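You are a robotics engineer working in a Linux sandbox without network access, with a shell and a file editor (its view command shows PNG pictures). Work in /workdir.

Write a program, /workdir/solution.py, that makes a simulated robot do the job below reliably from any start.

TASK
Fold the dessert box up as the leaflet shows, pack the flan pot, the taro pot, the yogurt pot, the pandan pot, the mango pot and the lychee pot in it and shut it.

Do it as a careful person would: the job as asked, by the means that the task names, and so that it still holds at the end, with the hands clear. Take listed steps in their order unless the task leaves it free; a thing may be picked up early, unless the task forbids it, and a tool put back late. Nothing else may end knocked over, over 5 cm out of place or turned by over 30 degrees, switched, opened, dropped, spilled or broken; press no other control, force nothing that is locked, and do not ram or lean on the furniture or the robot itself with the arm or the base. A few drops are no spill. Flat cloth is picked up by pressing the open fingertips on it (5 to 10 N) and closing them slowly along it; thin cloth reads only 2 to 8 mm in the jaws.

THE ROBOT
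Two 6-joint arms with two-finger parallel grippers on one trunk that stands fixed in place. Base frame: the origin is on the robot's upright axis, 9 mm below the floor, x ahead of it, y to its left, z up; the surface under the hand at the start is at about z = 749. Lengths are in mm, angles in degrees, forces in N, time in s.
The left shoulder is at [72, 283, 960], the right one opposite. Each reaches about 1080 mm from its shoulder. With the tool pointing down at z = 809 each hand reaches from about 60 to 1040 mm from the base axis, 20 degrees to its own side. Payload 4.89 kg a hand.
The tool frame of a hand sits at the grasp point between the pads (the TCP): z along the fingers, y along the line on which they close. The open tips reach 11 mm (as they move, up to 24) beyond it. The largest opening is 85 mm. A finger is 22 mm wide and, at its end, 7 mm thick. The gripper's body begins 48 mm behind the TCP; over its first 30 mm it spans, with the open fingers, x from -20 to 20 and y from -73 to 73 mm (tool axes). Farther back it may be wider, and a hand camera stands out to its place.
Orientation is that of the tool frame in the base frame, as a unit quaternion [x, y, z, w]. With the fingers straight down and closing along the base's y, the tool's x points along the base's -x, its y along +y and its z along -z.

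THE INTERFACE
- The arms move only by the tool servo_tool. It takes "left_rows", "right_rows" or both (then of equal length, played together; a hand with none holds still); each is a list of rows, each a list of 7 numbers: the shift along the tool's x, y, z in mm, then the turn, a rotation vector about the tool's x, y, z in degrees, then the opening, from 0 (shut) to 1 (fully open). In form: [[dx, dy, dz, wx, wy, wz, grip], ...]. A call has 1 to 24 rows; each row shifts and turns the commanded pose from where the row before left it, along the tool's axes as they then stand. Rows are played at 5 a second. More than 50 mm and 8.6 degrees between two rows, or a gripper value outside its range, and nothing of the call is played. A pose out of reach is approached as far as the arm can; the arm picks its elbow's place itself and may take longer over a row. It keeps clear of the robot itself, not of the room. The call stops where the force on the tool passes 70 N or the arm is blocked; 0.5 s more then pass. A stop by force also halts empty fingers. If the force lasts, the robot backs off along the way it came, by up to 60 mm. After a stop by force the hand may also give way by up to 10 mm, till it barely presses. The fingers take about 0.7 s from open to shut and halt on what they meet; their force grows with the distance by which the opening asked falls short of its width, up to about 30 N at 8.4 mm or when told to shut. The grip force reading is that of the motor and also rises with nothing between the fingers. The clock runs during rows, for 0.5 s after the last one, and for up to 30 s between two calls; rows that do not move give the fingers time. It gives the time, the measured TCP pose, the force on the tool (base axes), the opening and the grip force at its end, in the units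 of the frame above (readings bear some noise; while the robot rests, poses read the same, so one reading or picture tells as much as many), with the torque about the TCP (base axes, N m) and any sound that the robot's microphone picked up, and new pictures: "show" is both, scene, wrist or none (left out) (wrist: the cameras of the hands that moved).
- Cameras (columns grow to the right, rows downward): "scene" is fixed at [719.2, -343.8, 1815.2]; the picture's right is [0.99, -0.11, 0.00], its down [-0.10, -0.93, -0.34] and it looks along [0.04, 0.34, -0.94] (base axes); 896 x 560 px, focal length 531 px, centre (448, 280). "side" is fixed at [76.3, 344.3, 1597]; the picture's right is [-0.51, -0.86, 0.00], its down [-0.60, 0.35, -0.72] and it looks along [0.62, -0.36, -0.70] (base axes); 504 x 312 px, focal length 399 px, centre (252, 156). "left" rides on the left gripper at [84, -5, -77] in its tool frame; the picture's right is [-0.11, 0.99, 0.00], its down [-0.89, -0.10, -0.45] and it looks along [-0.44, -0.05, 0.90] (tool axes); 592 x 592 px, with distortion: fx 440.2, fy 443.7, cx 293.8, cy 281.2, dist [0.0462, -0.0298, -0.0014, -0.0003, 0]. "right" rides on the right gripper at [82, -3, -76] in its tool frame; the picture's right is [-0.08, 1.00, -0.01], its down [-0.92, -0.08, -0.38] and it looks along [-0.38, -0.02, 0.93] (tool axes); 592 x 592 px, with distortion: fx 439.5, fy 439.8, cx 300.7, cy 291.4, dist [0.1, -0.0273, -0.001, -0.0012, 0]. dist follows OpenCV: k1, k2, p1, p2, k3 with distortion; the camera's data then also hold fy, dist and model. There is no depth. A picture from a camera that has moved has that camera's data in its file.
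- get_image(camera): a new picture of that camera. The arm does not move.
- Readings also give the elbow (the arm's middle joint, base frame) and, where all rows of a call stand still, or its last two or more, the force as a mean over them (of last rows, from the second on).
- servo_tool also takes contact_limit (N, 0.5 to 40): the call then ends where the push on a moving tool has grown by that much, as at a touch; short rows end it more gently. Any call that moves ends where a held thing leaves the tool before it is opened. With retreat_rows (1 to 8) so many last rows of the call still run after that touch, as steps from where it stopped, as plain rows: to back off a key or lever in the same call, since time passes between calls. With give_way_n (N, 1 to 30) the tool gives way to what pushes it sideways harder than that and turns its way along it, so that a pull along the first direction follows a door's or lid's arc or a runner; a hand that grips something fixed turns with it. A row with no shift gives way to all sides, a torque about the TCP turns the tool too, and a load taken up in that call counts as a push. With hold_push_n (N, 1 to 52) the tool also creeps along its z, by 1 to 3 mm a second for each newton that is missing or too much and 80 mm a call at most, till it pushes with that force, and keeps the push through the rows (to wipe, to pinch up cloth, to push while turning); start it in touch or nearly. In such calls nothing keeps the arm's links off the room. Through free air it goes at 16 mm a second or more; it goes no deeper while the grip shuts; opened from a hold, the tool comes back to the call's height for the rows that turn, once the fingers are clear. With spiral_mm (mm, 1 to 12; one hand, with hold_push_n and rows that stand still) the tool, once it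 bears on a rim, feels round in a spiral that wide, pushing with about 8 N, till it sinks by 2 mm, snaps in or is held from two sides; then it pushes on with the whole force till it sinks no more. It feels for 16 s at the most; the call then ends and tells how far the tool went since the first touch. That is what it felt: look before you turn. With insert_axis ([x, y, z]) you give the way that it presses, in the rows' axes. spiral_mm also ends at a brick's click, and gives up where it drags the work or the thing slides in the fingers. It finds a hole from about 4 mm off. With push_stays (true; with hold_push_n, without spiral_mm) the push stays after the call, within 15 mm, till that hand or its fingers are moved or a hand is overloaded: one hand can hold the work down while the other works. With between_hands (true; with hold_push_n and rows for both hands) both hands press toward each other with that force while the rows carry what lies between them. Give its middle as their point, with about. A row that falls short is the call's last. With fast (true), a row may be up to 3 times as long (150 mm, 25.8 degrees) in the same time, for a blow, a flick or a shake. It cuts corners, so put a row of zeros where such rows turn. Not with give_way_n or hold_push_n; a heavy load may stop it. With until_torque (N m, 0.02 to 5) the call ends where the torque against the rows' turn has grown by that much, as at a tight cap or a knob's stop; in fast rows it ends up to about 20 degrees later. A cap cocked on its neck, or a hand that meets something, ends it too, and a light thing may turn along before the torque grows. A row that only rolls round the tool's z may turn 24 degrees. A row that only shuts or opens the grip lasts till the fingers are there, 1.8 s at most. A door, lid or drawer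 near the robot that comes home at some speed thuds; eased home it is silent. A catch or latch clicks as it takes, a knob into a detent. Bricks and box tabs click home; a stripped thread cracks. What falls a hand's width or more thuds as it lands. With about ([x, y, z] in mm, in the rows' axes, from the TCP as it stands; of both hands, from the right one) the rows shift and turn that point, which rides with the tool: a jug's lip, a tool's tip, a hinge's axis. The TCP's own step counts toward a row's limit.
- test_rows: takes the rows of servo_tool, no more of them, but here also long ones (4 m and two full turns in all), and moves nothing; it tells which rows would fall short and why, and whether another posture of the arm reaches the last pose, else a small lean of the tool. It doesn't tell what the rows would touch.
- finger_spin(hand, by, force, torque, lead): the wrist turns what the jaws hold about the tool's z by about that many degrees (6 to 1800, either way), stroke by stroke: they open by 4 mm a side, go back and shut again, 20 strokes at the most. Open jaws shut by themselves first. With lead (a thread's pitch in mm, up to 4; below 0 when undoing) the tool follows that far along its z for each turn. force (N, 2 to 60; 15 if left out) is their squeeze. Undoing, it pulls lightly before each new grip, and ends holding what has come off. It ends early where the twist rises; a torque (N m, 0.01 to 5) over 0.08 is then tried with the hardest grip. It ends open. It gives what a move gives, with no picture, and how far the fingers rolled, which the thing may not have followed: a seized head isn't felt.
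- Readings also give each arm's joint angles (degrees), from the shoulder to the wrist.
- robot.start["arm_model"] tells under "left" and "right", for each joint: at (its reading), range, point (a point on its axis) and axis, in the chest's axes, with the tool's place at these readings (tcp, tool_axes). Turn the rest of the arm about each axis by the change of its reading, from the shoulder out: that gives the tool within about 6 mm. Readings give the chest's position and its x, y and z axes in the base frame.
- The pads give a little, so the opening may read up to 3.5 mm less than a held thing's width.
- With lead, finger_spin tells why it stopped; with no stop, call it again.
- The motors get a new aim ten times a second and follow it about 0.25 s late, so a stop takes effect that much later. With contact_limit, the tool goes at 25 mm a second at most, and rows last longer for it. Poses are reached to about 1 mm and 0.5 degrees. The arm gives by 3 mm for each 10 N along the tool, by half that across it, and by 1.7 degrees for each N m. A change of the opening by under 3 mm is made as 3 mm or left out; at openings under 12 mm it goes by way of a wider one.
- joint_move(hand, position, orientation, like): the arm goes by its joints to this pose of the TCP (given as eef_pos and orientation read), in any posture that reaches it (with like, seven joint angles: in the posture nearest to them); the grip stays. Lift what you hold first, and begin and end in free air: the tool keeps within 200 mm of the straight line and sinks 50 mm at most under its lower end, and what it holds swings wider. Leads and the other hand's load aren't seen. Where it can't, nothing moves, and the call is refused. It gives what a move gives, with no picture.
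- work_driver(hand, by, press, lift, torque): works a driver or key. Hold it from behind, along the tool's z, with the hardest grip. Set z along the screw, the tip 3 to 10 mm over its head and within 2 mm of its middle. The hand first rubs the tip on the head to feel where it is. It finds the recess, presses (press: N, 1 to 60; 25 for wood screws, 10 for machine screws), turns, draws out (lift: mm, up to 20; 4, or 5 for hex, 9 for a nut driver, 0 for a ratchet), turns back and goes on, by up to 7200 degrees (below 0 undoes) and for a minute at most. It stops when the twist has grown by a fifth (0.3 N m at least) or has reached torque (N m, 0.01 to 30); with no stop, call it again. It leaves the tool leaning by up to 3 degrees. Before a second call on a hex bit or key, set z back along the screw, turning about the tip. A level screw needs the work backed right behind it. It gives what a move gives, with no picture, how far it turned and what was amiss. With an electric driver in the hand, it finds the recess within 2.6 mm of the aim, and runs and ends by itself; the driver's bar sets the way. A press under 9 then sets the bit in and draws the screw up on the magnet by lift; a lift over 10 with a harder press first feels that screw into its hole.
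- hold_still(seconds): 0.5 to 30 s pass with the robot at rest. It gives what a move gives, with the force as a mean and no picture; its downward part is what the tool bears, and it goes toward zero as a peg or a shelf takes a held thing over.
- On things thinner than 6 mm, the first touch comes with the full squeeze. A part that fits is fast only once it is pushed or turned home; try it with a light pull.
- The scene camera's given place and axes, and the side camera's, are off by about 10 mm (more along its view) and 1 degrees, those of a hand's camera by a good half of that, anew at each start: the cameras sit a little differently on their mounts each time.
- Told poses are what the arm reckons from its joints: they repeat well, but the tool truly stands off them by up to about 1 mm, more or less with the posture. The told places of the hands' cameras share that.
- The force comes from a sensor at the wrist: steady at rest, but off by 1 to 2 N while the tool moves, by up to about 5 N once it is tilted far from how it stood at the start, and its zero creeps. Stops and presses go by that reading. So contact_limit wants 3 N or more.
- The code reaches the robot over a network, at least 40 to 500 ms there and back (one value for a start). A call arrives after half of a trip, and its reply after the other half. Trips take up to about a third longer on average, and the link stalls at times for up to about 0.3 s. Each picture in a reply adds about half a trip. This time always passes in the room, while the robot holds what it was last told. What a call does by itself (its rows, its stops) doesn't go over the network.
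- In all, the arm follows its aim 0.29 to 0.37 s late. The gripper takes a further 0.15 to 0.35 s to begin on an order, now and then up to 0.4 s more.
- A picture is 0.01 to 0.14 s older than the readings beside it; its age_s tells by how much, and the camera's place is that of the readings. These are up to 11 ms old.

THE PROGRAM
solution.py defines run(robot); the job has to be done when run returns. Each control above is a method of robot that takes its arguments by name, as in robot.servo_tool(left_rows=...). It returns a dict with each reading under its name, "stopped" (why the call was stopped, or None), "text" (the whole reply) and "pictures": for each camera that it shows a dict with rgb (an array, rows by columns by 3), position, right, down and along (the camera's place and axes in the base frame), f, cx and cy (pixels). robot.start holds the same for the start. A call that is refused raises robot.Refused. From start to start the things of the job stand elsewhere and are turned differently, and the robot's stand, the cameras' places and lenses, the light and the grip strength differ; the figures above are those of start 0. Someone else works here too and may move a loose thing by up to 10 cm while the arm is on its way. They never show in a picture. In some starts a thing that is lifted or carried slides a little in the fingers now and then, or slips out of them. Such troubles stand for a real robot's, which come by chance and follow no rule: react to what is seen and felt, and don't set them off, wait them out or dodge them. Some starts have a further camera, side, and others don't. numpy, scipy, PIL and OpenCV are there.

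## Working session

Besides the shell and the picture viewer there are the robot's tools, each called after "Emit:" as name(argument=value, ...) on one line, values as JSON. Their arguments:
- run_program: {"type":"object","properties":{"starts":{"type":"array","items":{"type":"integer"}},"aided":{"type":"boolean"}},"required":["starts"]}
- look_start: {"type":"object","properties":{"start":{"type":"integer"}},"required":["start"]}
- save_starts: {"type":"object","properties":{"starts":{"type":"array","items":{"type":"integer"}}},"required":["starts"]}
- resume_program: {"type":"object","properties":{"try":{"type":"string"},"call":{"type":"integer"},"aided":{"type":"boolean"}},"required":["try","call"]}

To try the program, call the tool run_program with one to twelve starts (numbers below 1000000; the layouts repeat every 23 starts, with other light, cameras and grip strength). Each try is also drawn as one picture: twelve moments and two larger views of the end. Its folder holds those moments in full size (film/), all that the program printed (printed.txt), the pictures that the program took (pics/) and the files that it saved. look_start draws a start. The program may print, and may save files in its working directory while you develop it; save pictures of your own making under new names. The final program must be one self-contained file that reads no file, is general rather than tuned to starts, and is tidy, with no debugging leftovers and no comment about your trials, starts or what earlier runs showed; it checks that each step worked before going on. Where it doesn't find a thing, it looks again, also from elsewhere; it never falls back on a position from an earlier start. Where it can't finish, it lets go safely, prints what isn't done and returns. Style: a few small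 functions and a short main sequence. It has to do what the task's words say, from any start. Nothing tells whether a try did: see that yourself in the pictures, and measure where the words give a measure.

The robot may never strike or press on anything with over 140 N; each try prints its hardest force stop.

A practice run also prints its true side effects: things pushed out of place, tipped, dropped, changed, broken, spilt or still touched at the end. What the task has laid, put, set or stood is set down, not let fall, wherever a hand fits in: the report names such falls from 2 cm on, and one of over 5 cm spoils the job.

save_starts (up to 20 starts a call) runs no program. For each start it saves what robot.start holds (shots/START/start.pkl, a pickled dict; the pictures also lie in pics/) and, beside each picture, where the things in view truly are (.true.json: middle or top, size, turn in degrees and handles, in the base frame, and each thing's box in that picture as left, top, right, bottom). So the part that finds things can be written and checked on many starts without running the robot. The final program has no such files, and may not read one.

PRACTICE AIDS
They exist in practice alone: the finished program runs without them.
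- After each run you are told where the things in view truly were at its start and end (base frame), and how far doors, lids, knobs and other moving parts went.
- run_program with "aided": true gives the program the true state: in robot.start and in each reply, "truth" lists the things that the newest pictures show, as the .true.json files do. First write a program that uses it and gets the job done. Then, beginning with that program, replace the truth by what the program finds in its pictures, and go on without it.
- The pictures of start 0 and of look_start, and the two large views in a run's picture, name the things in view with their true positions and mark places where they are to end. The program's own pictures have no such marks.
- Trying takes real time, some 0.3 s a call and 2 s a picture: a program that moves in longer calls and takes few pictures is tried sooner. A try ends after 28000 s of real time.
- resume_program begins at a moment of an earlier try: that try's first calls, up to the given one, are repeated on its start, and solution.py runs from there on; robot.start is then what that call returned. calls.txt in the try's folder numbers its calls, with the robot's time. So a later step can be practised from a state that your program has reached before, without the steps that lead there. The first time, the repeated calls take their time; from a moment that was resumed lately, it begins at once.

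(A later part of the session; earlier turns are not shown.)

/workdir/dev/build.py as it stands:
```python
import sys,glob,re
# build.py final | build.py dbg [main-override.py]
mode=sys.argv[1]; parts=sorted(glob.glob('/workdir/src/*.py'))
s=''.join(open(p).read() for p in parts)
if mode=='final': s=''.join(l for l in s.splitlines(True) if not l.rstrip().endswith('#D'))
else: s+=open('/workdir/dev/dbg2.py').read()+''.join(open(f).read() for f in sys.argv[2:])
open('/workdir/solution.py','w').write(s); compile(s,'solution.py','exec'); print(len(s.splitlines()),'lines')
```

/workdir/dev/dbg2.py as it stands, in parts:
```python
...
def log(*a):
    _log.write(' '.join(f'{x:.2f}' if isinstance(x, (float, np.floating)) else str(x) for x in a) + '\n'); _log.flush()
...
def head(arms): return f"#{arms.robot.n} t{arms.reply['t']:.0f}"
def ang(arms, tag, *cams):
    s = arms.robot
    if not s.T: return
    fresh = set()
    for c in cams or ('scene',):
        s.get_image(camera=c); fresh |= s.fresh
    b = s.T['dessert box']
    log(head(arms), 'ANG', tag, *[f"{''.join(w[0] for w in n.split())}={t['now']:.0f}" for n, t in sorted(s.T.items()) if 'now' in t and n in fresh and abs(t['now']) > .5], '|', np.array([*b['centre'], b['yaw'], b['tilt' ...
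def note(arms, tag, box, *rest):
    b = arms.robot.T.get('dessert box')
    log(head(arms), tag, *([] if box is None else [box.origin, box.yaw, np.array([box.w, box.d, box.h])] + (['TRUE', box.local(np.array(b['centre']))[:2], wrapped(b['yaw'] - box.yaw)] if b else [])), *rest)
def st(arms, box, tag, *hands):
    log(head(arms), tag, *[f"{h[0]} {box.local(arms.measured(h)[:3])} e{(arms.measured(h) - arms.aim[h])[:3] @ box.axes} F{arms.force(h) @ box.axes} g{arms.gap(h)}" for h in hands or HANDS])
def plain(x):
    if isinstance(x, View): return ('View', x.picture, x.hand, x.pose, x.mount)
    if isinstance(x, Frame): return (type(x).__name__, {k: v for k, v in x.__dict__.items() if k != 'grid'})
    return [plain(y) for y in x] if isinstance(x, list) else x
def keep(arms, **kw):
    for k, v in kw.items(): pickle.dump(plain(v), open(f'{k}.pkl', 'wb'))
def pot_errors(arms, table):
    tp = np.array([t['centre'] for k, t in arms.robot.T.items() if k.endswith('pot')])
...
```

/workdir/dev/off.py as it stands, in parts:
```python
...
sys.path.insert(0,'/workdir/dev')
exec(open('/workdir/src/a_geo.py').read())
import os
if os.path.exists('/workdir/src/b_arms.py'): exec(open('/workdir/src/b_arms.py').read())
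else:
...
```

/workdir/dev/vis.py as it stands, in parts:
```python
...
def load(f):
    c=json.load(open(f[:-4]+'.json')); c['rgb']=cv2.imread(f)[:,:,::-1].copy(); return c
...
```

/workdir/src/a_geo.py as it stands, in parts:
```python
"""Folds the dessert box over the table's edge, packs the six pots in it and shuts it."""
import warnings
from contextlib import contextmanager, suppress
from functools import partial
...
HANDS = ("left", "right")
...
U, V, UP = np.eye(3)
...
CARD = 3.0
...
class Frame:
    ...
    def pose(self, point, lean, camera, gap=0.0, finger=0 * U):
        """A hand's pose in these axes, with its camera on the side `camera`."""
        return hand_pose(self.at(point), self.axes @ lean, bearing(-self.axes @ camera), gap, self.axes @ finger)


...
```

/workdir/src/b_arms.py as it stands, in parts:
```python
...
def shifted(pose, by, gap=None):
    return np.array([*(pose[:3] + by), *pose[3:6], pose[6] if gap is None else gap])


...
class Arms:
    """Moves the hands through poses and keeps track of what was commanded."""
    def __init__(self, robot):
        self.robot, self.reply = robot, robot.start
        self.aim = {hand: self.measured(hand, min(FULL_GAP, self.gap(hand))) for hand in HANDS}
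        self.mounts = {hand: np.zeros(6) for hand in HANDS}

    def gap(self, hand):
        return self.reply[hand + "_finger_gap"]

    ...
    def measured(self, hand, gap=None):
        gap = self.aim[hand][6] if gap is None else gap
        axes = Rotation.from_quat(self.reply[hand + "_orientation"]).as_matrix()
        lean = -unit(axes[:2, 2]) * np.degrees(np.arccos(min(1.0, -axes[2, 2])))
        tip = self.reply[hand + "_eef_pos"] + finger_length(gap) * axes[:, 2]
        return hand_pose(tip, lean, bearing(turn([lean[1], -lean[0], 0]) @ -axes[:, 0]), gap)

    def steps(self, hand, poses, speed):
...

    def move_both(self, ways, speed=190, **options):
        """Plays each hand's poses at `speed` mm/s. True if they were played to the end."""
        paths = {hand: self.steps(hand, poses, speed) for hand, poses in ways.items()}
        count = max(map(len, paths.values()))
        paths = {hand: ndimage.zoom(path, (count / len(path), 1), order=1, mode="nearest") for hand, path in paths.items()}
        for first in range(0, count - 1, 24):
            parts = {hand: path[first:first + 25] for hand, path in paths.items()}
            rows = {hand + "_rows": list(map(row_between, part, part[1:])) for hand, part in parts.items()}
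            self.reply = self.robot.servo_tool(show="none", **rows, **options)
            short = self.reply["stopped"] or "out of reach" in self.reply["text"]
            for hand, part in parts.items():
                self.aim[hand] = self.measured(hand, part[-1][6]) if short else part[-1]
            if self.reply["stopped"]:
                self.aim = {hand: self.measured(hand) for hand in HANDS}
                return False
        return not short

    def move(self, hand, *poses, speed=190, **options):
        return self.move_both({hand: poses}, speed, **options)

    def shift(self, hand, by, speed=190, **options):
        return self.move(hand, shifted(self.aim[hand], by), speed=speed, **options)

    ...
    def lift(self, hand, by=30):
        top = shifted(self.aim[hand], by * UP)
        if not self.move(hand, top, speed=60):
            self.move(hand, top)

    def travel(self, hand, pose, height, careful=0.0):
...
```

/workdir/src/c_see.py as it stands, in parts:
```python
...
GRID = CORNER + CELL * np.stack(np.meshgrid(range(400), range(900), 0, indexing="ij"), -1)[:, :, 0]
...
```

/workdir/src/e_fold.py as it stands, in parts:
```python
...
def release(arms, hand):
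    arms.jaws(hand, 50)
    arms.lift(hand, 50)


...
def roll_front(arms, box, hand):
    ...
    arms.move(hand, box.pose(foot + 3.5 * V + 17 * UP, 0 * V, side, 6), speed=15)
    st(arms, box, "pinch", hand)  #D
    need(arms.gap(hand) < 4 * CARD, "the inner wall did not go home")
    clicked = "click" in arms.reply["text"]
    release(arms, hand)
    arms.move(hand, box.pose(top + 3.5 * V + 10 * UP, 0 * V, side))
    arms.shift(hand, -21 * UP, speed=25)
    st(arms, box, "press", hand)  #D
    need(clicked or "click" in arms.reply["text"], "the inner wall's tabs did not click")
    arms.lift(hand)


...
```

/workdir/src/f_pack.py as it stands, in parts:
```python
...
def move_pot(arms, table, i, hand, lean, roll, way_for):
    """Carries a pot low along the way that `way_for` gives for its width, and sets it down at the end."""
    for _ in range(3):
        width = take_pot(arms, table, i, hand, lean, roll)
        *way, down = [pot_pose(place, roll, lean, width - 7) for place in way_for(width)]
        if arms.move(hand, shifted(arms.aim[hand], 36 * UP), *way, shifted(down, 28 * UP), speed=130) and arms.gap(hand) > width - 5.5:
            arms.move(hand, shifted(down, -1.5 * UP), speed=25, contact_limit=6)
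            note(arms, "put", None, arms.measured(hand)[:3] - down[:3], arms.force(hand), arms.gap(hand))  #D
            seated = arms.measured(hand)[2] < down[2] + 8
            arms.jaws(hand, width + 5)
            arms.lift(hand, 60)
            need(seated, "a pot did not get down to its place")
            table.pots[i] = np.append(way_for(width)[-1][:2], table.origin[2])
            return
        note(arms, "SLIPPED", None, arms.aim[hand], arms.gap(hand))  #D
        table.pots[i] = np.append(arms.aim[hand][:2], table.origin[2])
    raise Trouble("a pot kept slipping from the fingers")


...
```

```bash
cd /workdir && cat dev/e7.py; echo -------; cat dev/e8.py; echo ------; cat dev/e9.py; echo ------; grep -n "def roll" -A45 dev/fold.py | head -90; cat runs/024*/log.txt; cat runs/034_start0/calls.txt | sed -n '170,195p'
```

```text
def run(robot):
    robot = Spy(robot); arms = Arms(robot)
    H = 58
    box = true_box(robot, H); F, L = HANDS
    drag(arms, box, F, box.moved([700, 86], box.yaw))
    robot.ang('dragged'); box = true_box(robot, H)
    aside(arms, box, F)
    near = box.near()
    hold(arms, box, L, 50 * V - 25 * near, 20)
    lay_over(arms, box, F, box.w * near - 45 * V, near, box.h, -V, 157, 4)
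    let_go(arms, L); aside(arms, box, L)
    grip(arms, box, F, box.w * near + (box.h - 32) * UP, -V)
    goal = box.moved([657, 34], -81)
    carry(arms, box, F, goal, wrapped(goal.yaw - box.yaw))
    release(arms, F); aside(arms, goal, F)
    robot.ang('carried'); box = true_box(robot, H)
    side = box.side(F)
    hold(arms, box, L, 8 * V - 35 * side)
    lay_over(arms, box, F, box.w * side - (box.d - 17) * V, side, box.h, -V, 157, 4)
    fold_ear(arms, box, F, -V); fold_ear(arms, box, F, V)
    let_go(arms, L); aside(arms, box, L)
    hold(arms, box, F, 8 * V + 35 * side)
    fold_ear(arms, box, L, V); fold_ear(arms, box, L, -V)
    let_go(arms, F); aside(arms, box, F); hold(arms, box, L, 62 * V - 14 * box.side(L), 17)
    robot.ang('tray', 'scene'); box = true_box(robot, H)
    lay_over(arms, box, F, 40 * box.side(F) - box.d * V, -V, 2 * box.h + 5, box.side(F), 90, 1)
    roll_front(arms, box, F)
    robot.ang('end', 'scene')
-------


def run(robot):
    robot = Spy(robot); arms = Arms(robot)
    H = 58
    robot.ang('start'); box = true_box(robot, H); F, L = HANDS
    near = box.near(); arms.aim[L][2] -= 16.3
    lay_over(arms, box, F, box.w * near - 45 * V, near, box.h, -V, 157, 4)
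    let_go(arms, L); aside(arms, box, L)
    grip(arms, box, F, box.w * near + (box.h - 32) * UP, -V)
    goal = box.moved([657, 34], -81)
    carry(arms, box, F, goal, wrapped(goal.yaw - box.yaw))
    release(arms, F); aside(arms, goal, F)
    robot.ang('carried'); box = true_box(robot, H)
    side = box.side(F)
    hold(arms, box, L, 8 * V - 35 * side)
    lay_over(arms, box, F, box.w * side - (box.d - 17) * V, side, box.h, -V, 157, 4)
    fold_ear(arms, box, F, -V); fold_ear(arms, box, F, V)
    let_go(arms, L); aside(arms, box, L)
    hold(arms, box, F, 8 * V + 35 * side)
    fold_ear(arms, box, L, V); fold_ear(arms, box, L, -V)
    let_go(arms, F); aside(arms, box, F); hold(arms, box, L, 62 * V - 14 * box.side(L), 17)
    robot.ang('tray', 'scene'); box = true_box(robot, H)
    lay_over(arms, box, F, 40 * box.side(F) - box.d * V, -V, 2 * box.h + 5, box.side(F), 90, 1)
    roll_front(arms, box, F)
    robot.ang('end', 'scene')
------


def run(robot):
    robot = Spy(robot); arms = Arms(robot)
    H = 58
    robot.ang('start', 'scene', 'left'); box = true_box(robot, H); F, L = HANDS
    arms.aim[L][2] -= 16.; arms.aim[F][2] -= 1.9
    hand = F
    side = box.side(hand)
    foot = 40 * side - box.d * V + 1.5 * UP
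    top = foot + (box.h - 0.7) * UP
    def at(point, lean, gap=70):
        return box.pose(point, -lean * V, side, gap, V)
    for a, r in ((230, 40), (240, 46), (250, 48)):
        tip, lean = swung(top + 7 * V, -V, a, r, 1.5), (270 - a) / 4
        gap = (tip[1] + box.d + 2) / np.cos(np.radians(lean))
        arms.move(hand, at(tip, lean, gap), speed=20); st(arms, box, f'down {a} {gap:.0f} {arms.gap(hand)}', hand); arms.robot.ang('down', hand)
    arms.move(hand, box.pose(top + 3.5 * V - 40 * UP, 0 * V, side, 8), speed=15); st(arms, box, f'pinch {arms.gap(hand)}', hand); log(arms.reply['text']); arms.robot.ang('pinch', hand)
    arms.shift(hand, 0 * UP, gap=0); st(arms, box, f'pinch {arms.gap(hand)}', hand); arms.robot.ang('pinch', hand)
    for k in range(3):
        arms.shift(hand, -3 * UP, speed=20); st(arms, box, f'sink {arms.gap(hand)}', hand); arms.robot.ang('sink', hand)
    release(arms, F); arms.robot.ang('released', hand)
    arms.move(hand, box.pose(top + 3.5 * V + 10 * UP, 0 * V, side, 0))
    for k in range(4):
        arms.shift(hand, -5 * UP, speed=20); st(arms, box, f'press', hand); arms.robot.ang('press', hand)
    log(arms.reply['text']); log(arms.reply.keys())
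    let_go(arms, F, 40)
    robot.ang('end', 'scene', 'left')
------
145:def roll_front(arms, box, hand):
146-    side = box.side(hand)
147-    foot = 40 * side - box.d * V + 1.5 * UP
148-    top = foot + (box.h - 0.7) * UP
149-    def at(point, lean, gap=70):
150-        return box.pose(point, -lean * V, side, gap, V)
151-    arms.travel(hand, at(swung(foot, -V, 22, 2 * box.h + 35), 45), box.origin[2] + 130)
152-    up = [at(swung(foot, -V, a, box.h + 38, 4), 45) for a in np.linspace(30, 90, 7)]
153-    arms.move(hand, *up, speed=70); st(arms, box, 'up', hand); arms.robot.ang('up', hand)
154-    for a in (120, 150, 180):
155-        arms.move(hand, *[at(swung(top, -V, b, 38, 4), 45 - (b - 90) / 4.5) for b in (a - 15, a)], speed=40); st(arms, box, 'over', hand); arms.robot.ang('over', hand)
156-    for a, reach in ((180, 32), (200, 32), (220, 33), (230, 40), (240, box.h - 12), (250, box.h - 10)):
157-        tip, lean = swung(top + 7 * V, -V, a, reach, 1.5), (270 - a) / 4
158-        gap = (tip[1] + box.d + 2) / np.cos(np.radians(lean))
159-        arms.move(hand, at(tip, lean, gap), speed=20); st(arms, box, f'down {a} {gap:.0f} {arms.gap(hand)}', hand)
160-        if arms.force(hand)[2] > 25: return
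161-    arms.move(hand, box.pose(foot + 3.5 * V + 17 * UP, 0 * V, side, 6), speed=15); st(arms, box, f'pinch {arms.gap(hand)}', hand)
162-    release(arms, hand)
163-    arms.move(hand, box.pose(top + 3.5 * V + 10 * UP, 0 * V, side, 0))
164-    arms.shift(hand, -21 * UP, speed=25); st(arms, box, 'press', hand)
165-    let_go(arms, hand)
166-
167-
168-def rock(arms, box, hand, hinge, out, reach, lean, camera):
169-    arc = [box.pose(swung(hinge, out, a, reach, -4), lean, camera) for a in np.linspace(66, 0, 12)]
170-    arms.travel(hand, arc[0], box.origin[2] + 240)
171-    arms.move(hand, *arc, speed=60)
172-    arms.shift(hand, -14 * UP, speed=35); st(arms, box, 'rocked', hand)
173-
174-
175-def st(arms, box, tag, *hands):
176-    log(f'#{arms.robot.n}', tag, *[f"{h[0]} {box.local(arms.measured(h)[:3])} e{(arms.measured(h) - arms.aim[h])[:3] @ box.axes()} F{arms.force(h) @ box.axes()}" for h in hands or HANDS])
177-
178-
179-def true_box(robot, h):
180-    b = robot.T['dessert box']
181-    return Box([*b['centre'][:2], b['foot_top_z'][0] + .4], b['yaw'], *b['size'][:2], h)
#2 start fw=89 iw=36 lbe=85 lfe=91 ls=89 rbe=85 wt=90 | 662.0 34.0 749.0 -81.0 0
#3 down 230 36 35.7 l [-39.7 -56.8  28. ] e[0.3 0.3 2. ] F[-0.5  0.8  4.8]
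#4 down fw=89 iw=39 lbe=85 lfe=90 ls=90 rbe=85 wt=97 | 662.0 34.0 749.0 -81.0 0
#5 down 240 34 33.8 l [-39.7 -57.5  17.6] e[0.3 0.8 0.1] F[0.9 2.6 0.7]
#6 down fw=89 iw=50 lbe=85 lfe=90 ls=90 rbe=85 wt=97 | 662.0 34.0 749.0 -81.0 0
#7 down 250 27 25.8 l [-39.9 -61.3  14.9] e[0.1 0.3 1.9] F[0.2 1.5 4.5]
#8 down fw=89 iw=61 lbe=85 lfe=90 ls=90 rbe=85 wt=97 | 662.0 34.0 749.0 -81.0 0
#9 pinch 9.1 l [-39.9 -69.3  16.9] e[ 0.1  0.2 -1.9] F[ 0.1  2.8 -1.2]
t: 225.9
left_eef_pos: [587.3, 62.6, 788.9]
left_orientation: [0.648, 0.761, -0.001, 0.0]
left_contact_force: [2.8, 0.3, -1.2]
left_torque: [-0.06, -0.08, -0.03]
left_finger_gap: 9.1
left_finger_force: 17.6
left_joint angles: [21.9, 35.3, 0.0, 99.6, 134.8, 89.8, -58.9]
left_elbow: [284.9, 322.0, 1307.1]
right_eef_pos: [720.8, 50.9, 774.1]
right_orientation: [0.751, -0.643, -0.113, -0.098]
right_contact_force: [-3.3, -1.2, 30.7]
right_torque: [-0.15, 0.39, 0.03]
right_finger_gap: 40.7
right_finger_force: 6.2
right_joint angles: [20.9, 53.6, 0.0, 69.4, 126.8, 73.2, -77.4]
right_elbow: [377.1, -291.1, 1211.9]
left joints allow a turn about the tool's z of: [110.0, -230.0]
chest position: [-0.5, 0.1, 960.1]
chest axes: [[1.0, 0.0, 0.0006], [0.0, 1.0, 0.0001], [-0.0006, -0.0001, 1.0]]
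#10 pinch fw=90 iw=110 lbe=85 lfe=90 ls=90 rbe=85 wt=71 | 662.0 33.0 749.0 -81.0 0
#11 pinch 9.1 l [-39.9 -69.3  17.2] e[ 0.1  0.2 -1.6] F[ 0.1  2.9 -1.4]
#12 pinch fw=90 iw=109 lbe=85 lfe=90 ls=90 rbe=85 wt=71 | 662.0 33.0 749.0 -81.0 0
#13 sink 9.1 l [-39.9 -69.3  17.1] e[0.1 0.2 1.3] F[-1.   1.6  2.4]
#14 sink fw=90 iw=109 lbe=85 lfe=90 ls=90 rbe=85 wt=71 | 662.0 33.0 749.0 -81.0 0
#15 sink 9.1 l [-39.8 -69.4  17.1] e[0.2 0.1 4.3] F[-2.2 -0.2  9.3]
#16 sink fw=90 iw=109 lbe=85 lfe=90 ls=90 rbe=85 wt=71 | 662.0 33.0 749.0 -81.0 0
#17 sink 9.1 l [-39.8 -69.4  17. ] e[0.2 0.1 7.2] F[-3.4 -1.3 15.9]
#18 sink fw=90 iw=108 lbe=85 lfe=90 ls=90 rbe=85 wt=72 | 662.0 33.0 749.0 -81.0 0
#21 released fw=90 iw=103 lbe=85 lfe=90 ls=90 rbe=85 wt=76 | 663.0 33.0 749.0 -81.0 0
#23 press l [-40.  -69.3  63.6] e[-0.   0.2 -0.2] F[0.  0.  0.2]
#24 press fw=90 iw=103 lbe=85 lfe=90 ls=90 rbe=85 wt=76 | 663.0 33.0 749.0 -81.0 0
   >>#25 heard: click, click
#25 press l [-40.3 -69.7  60.8] e[-0.3 -0.2  2. ] F[-2.3 -0.7  5.2]
#26 press fw=90 iw=98 lbe=85 lfe=90 ls=90 rbe=85 wt=81 | 663.0 33.0 749.0 -81.0 0
#27 press l [-40.1 -68.8  60.2] e[-0.1  0.7  6.4] F[-2.5 -1.  16. ]
#28 press fw=90 iw=98 lbe=85 lfe=90 ls=90 rbe=85 wt=81 | 663.0 33.0 749.0 -81.0 0
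#29 press l [-40.3 -68.2  59.8] e[-0.3  1.3 11. ] F[-3.6 -3.1 24.4]
#30 press fw=90 iw=92 lbe=85 lfe=90 ls=90 rbe=85 wt=87 | 663.0 33.0 749.0 -81.0 0
t: 245.8
left_eef_pos: [588.3, 63.2, 831.5]
left_orientation: [0.648, 0.761, -0.001, 0.001]
left_contact_force: [-3.6, 3.1, 24.4]
left_torque: [0.12, 0.06, 0.02]
left_finger_gap: 0.0
left_finger_force: 31.0
left_joint angles: [21.8, 31.4, 0.0, 98.2, 129.6, 89.8, -58.9]
left_elbow: [263.0, 330.9, 1323.0]
right_eef_pos: [720.7, 50.8, 774.0]
right_orientation: [0.751, -0.643, -0.112, -0.1]
right_contact_force: [-1.9, -1.2, 29.6]
right_torque: [-0.14, 0.26, 0.01]
right_finger_gap: 40.7
right_finger_force: 6.0
right_joint angles: [20.9, 53.6, 0.0, 69.6, 127.2, 73.2, -77.4]
right_elbow: [377.1, -291.1, 1211.9]
left joints allow a turn about the tool's z of: [110.0, -230.0]
chest position: [-1.0, 0.1, 960.1]
chest axes: [[1.0, 0.0, 0.0013], [0.0, 1.0, 0.0], [-0.0013, 0.0, 1.0]]
dict_keys(['stopped', 'text', 't', 'left_eef_pos', 'left_orientation', 'left_contact_force', 'left_torque', 'left_finger_gap', 'left_finger_force', 'left_joint angles', 'left_elbow', 'right_eef_pos', 'right_orientation', 'right_contact_force', 'right_torque', 'right_finger_gap', 'right_finger_force', 'right_joint angles', 'right_elbow', "left joints allow a turn about the tool's z of", 'chest position', 'chest axes', 'truth', 'pictures'])
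#33 end fw=90 iw=92 lbe=85 lfe=90 ls=90 rbe=85 wt=88 | 663.0 33.0 749.0 -81.0 0
170 392.3 s servo_tool
171 395.2 s servo_tool
172 395.4 s get_image
173 397.1 s hold_still
174 399.8 s servo_tool
175 403.5 s servo_tool
176 403.7 s get_image
177 406.2 s servo_tool
178 410.3 s servo_tool
179 413.1 s servo_tool
180 413.3 s get_image
181 415.0 s servo_tool
182 416.5 s servo_tool
183 418.4 s servo_tool
184 420.4 s servo_tool
185 422.7 s servo_tool
186 424.6 s servo_tool
187 426.1 s servo_tool
188 427.8 s servo_tool
189 429.6 s servo_tool
190 433.9 s servo_tool
191 435.6 s servo_tool
192 437.4 s servo_tool
193 441.9 s servo_tool
```

View /workdir/runs/034_start0/film.png

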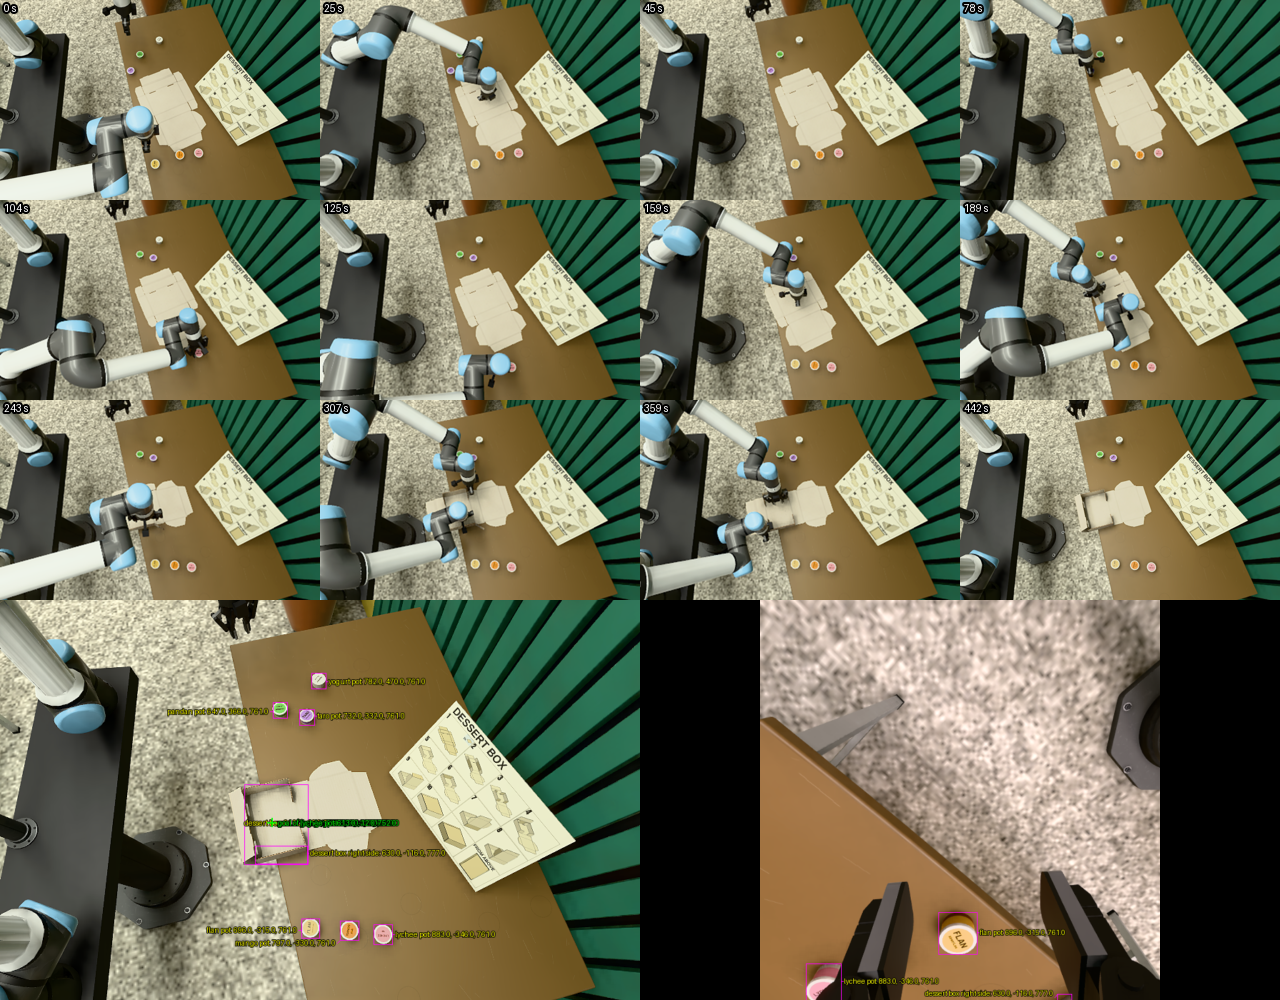

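```bash
cd /workdir && df -h . | tail -1; du -sh runs runs/034_start0; ls runs/034_start0 runs/034_start0/pics | head -70; ls runs/030*/pics | head -5
```

```text
/dev/vda        252G  2.5G   79G   4% /
856M	runs
runs/034_start0:
box.pkl
calls.txt
close.pkl
film
film.png
log.txt
pics
printed.txt
solution.py
table.pkl
views.pkl

runs/034_start0/pics:
000_left.json
000_left.png
000_right.json
000_right.png
000_scene.json
000_scene.png
000_side.json
000_side.png
002_left.json
002_left.png
003_right.json
003_right.png
006_left.json
006_left.png
007_right.json
007_right.png
009_left.json
009_left.png
010_right.json
010_right.png
013_left.json
013_left.png
014_right.json
014_right.png
016_left.json
016_left.png
017_right.json
017_right.png
025_left.json
025_left.png
028_left.json
028_left.png
031_left.json
031_left.png
035_right.json
035_right.png
038_right.json
038_right.png
040_right.json
040_right.png
046_left.json
046_left.png
061_right.json
061_right.png
074_right.json
074_right.png
092_left.json
092_left.png
093_right.json
093_right.png
103_left.json
103_left.png
105_right.json
105_right.png
117_left.json
117_left.png
271_scene.json
271_scene.png
272_scene.json
272_scene.png
280_scene.json
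```

```bash
cd /workdir && python3 - <<'E'
import re
s=open('dev/dbg2.py').read()
s=s.replace("def ang(arms, tag, *cams):\n    s = arms.robot\n    if not s.T: return\n","def ang(arms, tag, *cams):\n    s = arms.robot\n    if not s.T or SKIP: return\n")
s=s.replace("def note(arms, tag, box, *rest):\n","def note(arms, tag, box, *rest):\n    if SKIP: return\n")
s=s.replace("def st(arms, box, tag, *hands):\n","def st(arms, box, tag, *hands):\n    if mark(arms, tag.split()[0]): return\n")
s=s.replace("def keep(arms, **kw):\n","def keep(arms, **kw):\n    if SKIP: return\n")
s+='''
# ---- resume support: RESUME = (folder, call); the call has to be that of an st(...) line, or of a measure/locate/move_pot return
import copy
RESUME = None; SKIP = []; SNAP = {'marks': [], 'returns': {}}; COUNT = {}; STATE = {}
def unplain(x):
    if isinstance(x, list): return [unplain(y) for y in x]
    if isinstance(x, tuple) and x and isinstance(x[0], str):
        o = object.__new__(globals()[x[0]]); o.__dict__.update(copy.deepcopy(x[1]))
        if x[0] == 'Table': o.grid = GRID + o.origin[2] * UP
        return o
    return x
def mark(arms, key):
    COUNT[key] = COUNT.get(key, 0) + 1
    if SKIP:
        if SKIP[0][:2] == (key, COUNT[key]):
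            _, _, n, aim, mounts, pots, T = SKIP.pop()
            arms.aim, arms.mounts, STATE['table'].pots[:] = aim, mounts, pots
            arms.robot.n = n; arms.robot.T = {**T, **arms.robot.T} if 'truth' in arms.robot.start else {}
            log('RESUMED at', key, COUNT[key], n)
        return True
    SNAP['marks'].append(copy.deepcopy((key, COUNT[key], arms.robot.n, arms.aim, arms.mounts, STATE['table'].pots, arms.robot.T)))
    pickle.dump(SNAP['marks'], open('marks.pkl', 'wb'))
def recorded(f):
    name = f.__name__
    def g(arms, *a, **k):
        rets = SNAP['returns'].setdefault(name, [])
        if SKIP: r = unplain(rets[COUNT.get(name, 0)])
        else:
            r = f(arms, *a, **k); del rets[COUNT.get(name, 0):]
            rets.append(copy.deepcopy(plain(list(r) if isinstance(r, tuple) else r)))
        pickle.dump(SNAP['returns'], open('returns.pkl', 'wb'))
        if name == 'measure': STATE['table'] = r[1]
        mark(arms, name)
        return r
    return g
measure, locate, move_pot = map(recorded, (measure, locate, move_pot))
def skippable(f, value=None):
    return lambda *a, **k: value if SKIP else f(*a, **k)
need, box_views = skippable(need), skippable(box_views)
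Arms.move_both, Arms.wait = skippable(Arms.move_both, True), skippable(Arms.wait)
_run = run
def run(robot):
    if RESUME:
        folder = '/workdir/runs/' + RESUME[0]
        marks = pickle.load(open(folder + '/marks.pkl', 'rb'))
        k = max(i for i, m in enumerate(marks) if m[2] == RESUME[1])
        SNAP.update(marks=marks[:k + 1], returns=pickle.load(open(folder + '/returns.pkl', 'rb'))); SKIP.append(copy.deepcopy(marks[k]))
    try: _run(robot)
    except Halt: log('HALT')
class Halt(Exception): pass
def halt(*a, **k): raise Halt()
'''
open('dev/dbg2.py','w').write(s)
s=open('dev/build.py').read()
s=s.replace("''.join(open(f).read() for f in sys.argv[2:])","''.join(open(f).read() if f.endswith('.py') else f+'\\n' for f in sys.argv[2:])")
open('dev/build.py','w').write(s)

s=open('src/b_arms.py').read()
old=s[s.index("    def move_both("):s.index("    def move(self")]
new='''    def move_both(self, ways, speed=190, loaded=False, **options):
        """Plays each hand's poses at `speed` mm/s. True if they were played to the end.

        Card that slides off the pads stops a call as a lost load does, and that ends the other hand's press too."""
        paths = {hand: self.steps(hand, poses, speed) for hand, poses in ways.items()}
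        count, idle = max(map(len, paths.values())), {hand: [self.aim[hand]] for hand in HANDS if hand not in ways}
        paths = {hand: ndimage.zoom(path, (count / len(path), 1), order=1, mode="nearest") for hand, path in paths.items()}
        for first in range(0, count - 1, 24):
            parts = {hand: path[first:first + 25] for hand, path in paths.items()}
            rows = {hand + "_rows": list(map(row_between, part, part[1:])) for hand, part in parts.items()}
            self.reply = self.robot.servo_tool(show="none", **rows, **options)
            short, slid = "out of reach" in self.reply["text"], re.search(r"row (\\d+).*left the tool", self.reply["text"])
            for hand, part in parts.items():
                self.aim[hand] = self.measured(hand, part[-1][6]) if short else part[int(slid[1]) if slid else -1]
            if self.reply["stopped"]:
                self.aim = {hand: self.measured(hand) for hand in HANDS}
                return bool(slid) and not loaded and (not idle or self.move_both(idle)) and self.move_both(
                    {hand: path[first + int(slid[1]):] for hand, path in paths.items()}, speed, **options)
        return not short

'''
s=s.replace(old,new)
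s=s.replace('''        top = shifted(self.aim[hand], by * UP)
        if not self.move(hand, top, speed=60):
            self.move(hand, top)
''','''        self.shift(hand, by * UP, speed=60)
''')
open('src/b_arms.py','w').write(s)
s=open('src/a_geo.py').read()
s=s.replace("import warnings\n","import re\nimport warnings\n")
open('src/a_geo.py','w').write(s)
s=open('src/e_fold.py').read()
old=s[s.index("    arms.move(hand, box.pose(foot + 3.5 * V + 17 * UP"):s.index("    release(arms, hand)\n    arms.move(hand, box.pose(top + 3.5")]
new='''    for rock in (0, 8, 16):
        arms.move(hand, *[box.pose(foot + 3.5 * V + 17 * UP, -lean * V, side, 6) for lean in (0, rock, rock, 0)], speed=15)
        st(arms, box, f"pinch {arms.reply[hand + '_finger_force']}"); ang(arms, "pinch", hand)  #D
        if arms.gap(hand) < 4 * CARD:
            break
    need(arms.gap(hand) < 4 * CARD, "the inner wall did not go home")
    clicked = "click" in arms.reply["text"]
'''
s=s.replace(old,new)
open('src/e_fold.py','w').write(s)
E
python3 dev/build.py dbg
```

```text
1119 lines
```

```bash
cd /workdir && python3 - <<'E'
s=open('src/b_arms.py').read()
s=s.replace("        self.robot, self.reply = robot, robot.start\n","        self.robot, self.reply, self.clicks = robot, robot.start, 0\n")
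s=s.replace('''            short, slid = "out of reach"''','''            self.clicks += self.reply["text"].count("click")
            short, slid = "out of reach"''')
open('src/b_arms.py','w').write(s)
s=open('src/e_fold.py').read()
s=s.replace('''    clicked = "click" in arms.reply["text"]\n''','')
s=s.replace('''need(clicked or "click" in arms.reply["text"], ''','''need(arms.clicks, ''')
open('src/e_fold.py','w').write(s)
s=open('src/f_pack.py').read()
s=s.replace("shifted(down, 28 * UP), speed=130)","shifted(down, 28 * UP), speed=130, loaded=True)")
open('src/f_pack.py','w').write(s)
E
python3 dev/build.py dbg
```

```text
1119 lines
```

Emit:
run_program(starts=[0,5,3,9], aided=true)

```text
start 0: the program ran to its end; ended at 942 s after 427 calls; force stops 0; side effects: none; picture: runs/035_start0/film.png
truly, at the start (base frame, mm): dessert box middle [788.0, 56.0, 751.0], turned -161.0 degrees; flan pot middle [696.0, -315.0, 761.0], turned 79.0 degrees; dessert box inside top [789.0, 54.0, 752.0], turned -161.0 degrees; taro pot middle [584.0, 251.0, 761.0], turned 36.0 degrees; yogurt pot middle [782.0, 470.0, 761.0], turned -134.0 degrees; pandan pot middle [647.0, 366.0, 761.0], turned -178.0 degrees; mango pot middle [830.0, -280.0, 761.0], turned 77.0 degrees; lychee pot middle [931.0, -278.0, 761.0], turned 177.0 degrees; dessert box right lid wing middle [737.0, -171.0, 751.0], turned to 0.0 degrees (shut 90.0, open 0.0); dessert box right back ear middle [695.0, -81.0, 751.0], turned to 0.0 degrees (shut 90.0, open 0.0); dessert box lid middle [850.0, -129.0, 751.0], turned to -0.0 degrees (shut 90.0, open 0.0); dessert box lid flap middle [879.0, -215.0, 751.0], turned to 0.0 degrees (shut 90.0, open 0.0); dessert box right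 side middle [663.0, 13.0, 751.0], turned to 0.0 degrees (shut 90.0, open 0.0); dessert box back wall middle [820.0, -39.0, 751.0], turned to -0.0 degrees (shut 90.0, open 0.0); dessert box inner wall middle [738.0, 206.0, 751.0], turned to -0.0 degrees (shut 90.0, open 0.0); dessert box wall top middle [747.0, 178.0, 751.0], turned to -0.0 degrees (shut 90.0, open 0.0)
truly, at the end (base frame, mm): dessert box middle [774.0, -13.0, 751.0], turned 103.0 degrees; flan pot middle [744.0, -74.0, 764.0], turned 75.0 degrees; dessert box inside top [773.0, -13.0, 752.0], turned 103.0 degrees; taro pot middle [776.0, 44.0, 764.0], turned 87.0 degrees; yogurt pot middle [721.0, 31.0, 764.0], turned -130.0 degrees; pandan pot middle [788.0, -11.0, 764.0], turned -175.0 degrees; mango pot middle [736.0, -23.0, 764.0], turned 75.0 degrees; lychee pot middle [796.0, -66.0, 764.0], turned 174.0 degrees; dessert box left lid wing middle [651.0, -143.0, 850.0], turned to 99.1 degrees (shut 90.0, open 0.0)
truly, parts that move: dessert box right lid wing turns from 90 (shut) to 0 (open) degrees: 0 at the start, 0 to 167.3 on the way, 98.4 at the end; dessert box right back ear turns from 90 (shut) to 0 (open) degrees: 0 at the start, -77.1 to 172 on the way, 93.4 at the end; dessert box lid turns from 90 (shut) to 0 (open) degrees: -0 at the start, -0.2 to 17.8 on the way, 4.7 at the end; dessert box lid flap turns from 90 (shut) to 0 (open) degrees: 0 at the start, -1 to 92.9 on the way, 47 at the end; dessert box right side turns from 90 (shut) to 0 (open) degrees: 0 at the start, 0 to 160.5 on the way, 90.7 at the end; dessert box back wall turns from 90 (shut) to 0 (open) degrees: -0 at the start, -0.5 to 90.6 on the way, 41 at the end; dessert box inner wall turns from 90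 (shut) to 0 (open) degrees: -0 at the start, -0 to 109.2 on the way, 92.4 at the end; dessert box wall top turns from 90 (shut) to 0 (open) degrees: -0 at the start, -0 to 98.6 on the way, 86.8 at the end

start 5: the program ran to its end; ended at 849 s after 384 calls; force stops 0; side effects: none; picture: runs/035_start5/film.png
truly, at the start (base frame, mm): dessert box middle [745.0, 86.0, 749.0], turned -179.0 degrees; flan pot middle [864.0, 311.0, 759.0], turned 110.0 degrees; dessert box inside top [745.0, 84.0, 750.0], turned -179.0 degrees; taro pot middle [1004.0, -367.0, 759.0], turned 124.0 degrees; yogurt pot middle [767.0, 504.0, 759.0], turned -109.0 degrees; pandan pot middle [782.0, -376.0, 759.0], turned 27.0 degrees; mango pot middle [740.0, -295.0, 759.0], turned -49.0 degrees; lychee pot middle [705.0, 376.0, 759.0], turned 24.0 degrees; dessert box right lid wing middle [631.0, -118.0, 749.0], turned to 0.0 degrees (shut 90.0, open 0.0); dessert box right back ear middle [619.0, -15.0, 749.0], turned to 0.0 degrees (shut 90.0, open 0.0); dessert box right front ear middle [616.0, 184.0, 749.0], turned to -0.0 degrees (shut 90.0, open 0.0); dessert box lid middle [747.0, -113.0, 749.0], turned to -0.0 degrees (shut 90.0, open 0.0); dessert box lid flap middle [748.0, -205.0, 749.0], turned to 0.0 degrees (shut 90.0, open 0.0); dessert box right side middle [617.0, 85.0, 749.0], turned to -0.0 degrees (shut 90.0, open 0.0); dessert box back wall middle [746.0, -16.0, 749.0], turned to -0.0 degrees (shut 90.0, open 0.0); dessert box inner wall middle [743.0, 252.0, 749.0], turned to -0.0 degrees (shut 90.0, open 0.0)
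truly, at the end (base frame, mm): dessert box middle [713.0, 27.0, 749.0], turned 98.0 degrees; flan pot middle [725.0, 86.0, 762.0], turned 109.0 degrees; dessert box inside top [712.0, 27.0, 750.0], turned 98.0 degrees; taro pot middle [682.0, 22.0, 762.0], turned 122.0 degrees; yogurt pot middle [672.0, 77.0, 762.0], turned -112.0 degrees; pandan pot middle [686.0, -35.0, 762.0], turned 23.0 degrees; mango pot middle [741.0, -29.0, 762.0], turned -51.0 degrees; lychee pot middle [734.0, 28.0, 762.0], turned 22.0 degrees; dessert box right side middle [699.0, 125.0, 778.0], turned to 90.4 degrees (shut 90.0, open 0.0); dessert box right lid wing middle [696.0, 117.0, 782.0], turned to 96.1 degrees (shut 90.0, open 0.0)
truly, parts that move: dessert box right lid wing turns from 90 (shut) to 0 (open) degrees: 0 at the start, 0 to 165.5 on the way, 96.1 at the end; dessert box right back ear turns from 90 (shut) to 0 (open) degrees: 0 at the start, -71.7 to 172 on the way, 89.5 at the end; dessert box right front ear turns from 90 (shut) to 0 (open) degrees: -0 at the start, -71.7 to 172 on the way, 89.6 at the end; dessert box lid turns from 90 (shut) to 0 (open) degrees: -0 at the start, -0.3 to 94.2 on the way, 94.2 at the end; dessert box lid flap turns from 90 (shut) to 0 (open) degrees: 0 at the start, -1 to 103.7 on the way, 85.6 at the end; dessert box right side turns from 90 (shut) to 0 (open) degrees: -0 at the start, -0 to 159 on the way, 90.4 at the end; dessert box back wall turns from 90 (shut) to 0 (open) degrees: -0 at the start, -0.1 to 90.4 on the way, 88 at the end; dessert box inner wall turns from 90 (shut) to 0 (open) degrees: -0 at the start, -0.1 to 109.7 on the way, 90.5 at the end

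start 3: the program ran to its end; ended at 580 s after 233 calls; force stops 0; side effects: flan box hangs over the edge; picture: runs/035_start3/film.png
truly, at the start (base frame, mm): dessert box middle [770.0, -167.0, 732.0], turned 149.0 degrees; flan pot middle [987.0, 59.0, 743.0], turned -45.0 degrees; dessert box inside top [769.0, -168.0, 734.0], turned 149.0 degrees; taro pot middle [612.0, -479.0, 743.0], turned 172.0 degrees; yogurt pot middle [722.0, -590.0, 743.0], turned -42.0 degrees; pandan pot middle [1018.0, -624.0, 743.0], turned 13.0 degrees; mango pot middle [793.0, 104.0, 743.0], turned 131.0 degrees; lychee pot middle [817.0, 231.0, 743.0], turned -162.0 degrees; dessert box lid flap middle [614.0, -427.0, 732.0], turned to 0.0 degrees (shut 90.0, open 0.0); dessert box lid middle [664.0, -344.0, 732.0], turned to -0.0 degrees (shut 90.0, open 0.0); dessert box right lid wing middle [569.0, -291.0, 732.0], turned to 0.0 degrees (shut 90.0, open 0.0); dessert box right front ear middle [721.0, -14.0, 732.0], turned to -0.0 degrees (shut 90.0, open 0.0); dessert box right side middle [667.0, -105.0, 732.0], turned to 0.0 degrees (shut 90.0, open 0.0); dessert box left lid wing middle [755.0, -403.0, 732.0], turned to 0.0 degrees (shut 90.0, open 0.0); dessert box back wall middle [715.0, -258.0, 732.0], turned to -0.0 degrees (shut 90.0, open 0.0); dessert box right back ear middle [613.0, -196.0, 732.0], turned to 0.0 degrees (shut 90.0, open 0.0)
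truly, at the end (base frame, mm): dessert box middle [678.0, -49.0, 732.0], turned -100.0 degrees; flan pot middle [875.0, 300.0, 743.0], turned -49.0 degrees; dessert box inside top [680.0, -49.0, 734.0], turned -100.0 degrees; taro pot middle [636.0, -539.0, 743.0], turned 166.0 degrees; yogurt pot middle [722.0, -590.0, 743.0], turned -42.0 degrees; pandan pot middle [869.0, -596.0, 743.0], turned 13.0 degrees; mango pot middle [781.0, 314.0, 743.0], turned 131.0 degrees; lychee pot middle [817.0, 231.0, 743.0], turned -162.0 degrees; dessert box right side middle [661.0, -142.0, 758.0], turned to 90.4 degrees (shut 90.0, open 0.0)
truly, parts that move: dessert box lid flap turns from 90 (shut) to 0 (open) degrees: 0 at the start, 0 to 0 on the way, 0 at the end; dessert box lid turns from 90 (shut) to 0 (open) degrees: -0 at the start, -0 to -0 on the way, -0 at the end; dessert box right lid wing turns from 90 (shut) to 0 (open) degrees: 0 at the start, 0 to 0 on the way, 0 at the end; dessert box right front ear turns from 90 (shut) to 0 (open) degrees: -0 at the start, -71 to 172 on the way, 91.8 at the end; dessert box right side turns from 90 (shut) to 0 (open) degrees: 0 at the start, 0 to 158.5 on the way, 90.4 at the end; dessert box left lid wing turns from 90 (shut) to 0 (open) degrees: 0 at the start, 0 to 0 on the way, 0 at the end; dessert box back wall turns from 90 (shut) to 0 (open) degrees: -0 at the start, -0 to -0 on the way, 0 at the end; dessert box right back ear turns from 90 (shut) to 0 (open) degrees: 0 at the start, -70.8 to 172 on the way, 95.9 at the end
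Not done: fold the box, pack the pots, shut the lid (the inner wall's tabs did not click).

start 9: the program ran to its end; ended at 527 s after 204 calls; force stops 0; side effects: flan box hangs over the edge; picture: runs/035_start9/film.png
truly, at the start (base frame, mm): dessert box middle [759.0, 36.0, 740.0], turned -168.0 degrees; flan pot middle [1024.0, 144.0, 749.0], turned 68.0 degrees; dessert box inside top [760.0, 34.0, 741.0], turned -168.0 degrees; taro pot middle [798.0, 301.0, 749.0], turned -170.0 degrees; yogurt pot middle [997.0, 246.0, 749.0], turned 138.0 degrees; pandan pot middle [754.0, -338.0, 749.0], turned 14.0 degrees; mango pot middle [739.0, -410.0, 749.0], turned -19.0 degrees; lychee pot middle [763.0, -521.0, 749.0], turned 128.0 degrees; dessert box wall top middle [729.0, 176.0, 740.0], turned to -0.0 degrees (shut 90.0, open 0.0); dessert box right front ear middle [606.0, 112.0, 740.0], turned to -0.0 degrees (shut 90.0, open 0.0); dessert box inner wall middle [722.0, 208.0, 740.0], turned to -0.0 degrees (shut 90.0, open 0.0); dessert box front wall middle [736.0, 143.0, 740.0], turned to -0.0 degrees (shut 90.0, open 0.0); dessert box right side middle [629.0, 8.0, 740.0], turned to 0.0 degrees (shut 90.0, open 0.0); dessert box right lid wing middle [686.0, -202.0, 740.0], turned to 0.0 degrees (shut 90.0, open 0.0); dessert box left front ear middle [867.0, 168.0, 740.0], turned to -0.0 degrees (shut 90.0, open 0.0); dessert box left side middle [890.0, 64.0, 740.0], turned to 0.0 degrees (shut 90.0, open 0.0)
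truly, at the end (base frame, mm): dessert box middle [604.0, -31.0, 740.0], turned -94.0 degrees; flan pot middle [884.0, 427.0, 749.0], turned 84.0 degrees; dessert box inside top [606.0, -31.0, 741.0], turned -94.0 degrees; taro pot middle [798.0, 301.0, 749.0], turned -170.0 degrees; yogurt pot middle [884.0, 340.0, 749.0], turned 143.0 degrees; pandan pot middle [821.0, -382.0, 749.0], turned 14.0 degrees; mango pot middle [739.0, -410.0, 749.0], turned -19.0 degrees; lychee pot middle [763.0, -521.0, 749.0], turned 128.0 degrees; dessert box right side middle [597.0, -134.0, 770.0], turned to 90.9 degrees (shut 90.0, open 0.0)
truly, parts that move: dessert box wall top turns from 90 (shut) to 0 (open) degrees: -0 at the start, -0 to 97.9 on the way, 69.5 at the end; dessert box right front ear turns from 90 (shut) to 0 (open) degrees: -0 at the start, -71.8 to 172 on the way, 95 at the end; dessert box inner wall turns from 90 (shut) to 0 (open) degrees: -0 at the start, -0 to 109.7 on the way, 109 at the end; dessert box front wall turns from 90 (shut) to 0 (open) degrees: -0 at the start, -0.1 to 90.8 on the way, 89.9 at the end; dessert box right side turns from 90 (shut) to 0 (open) degrees: 0 at the start, 0 to 159 on the way, 90.9 at the end; dessert box right lid wing turns from 90 (shut) to 0 (open) degrees: 0 at the start, 0 to 0 on the way, 0 at the end; dessert box left front ear turns from 90 (shut) to 0 (open) degrees: -0 at the start, -69.8 to 172 on the way, 89.6 at the end; dessert box left side turns from 90 (shut) to 0 (open) degrees: 0 at the start, 0 to 158.4 on the way, 90.5 at the end
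Not done: fold the box, pack the pots, shut the lid (the inner wall's tabs did not click).
```

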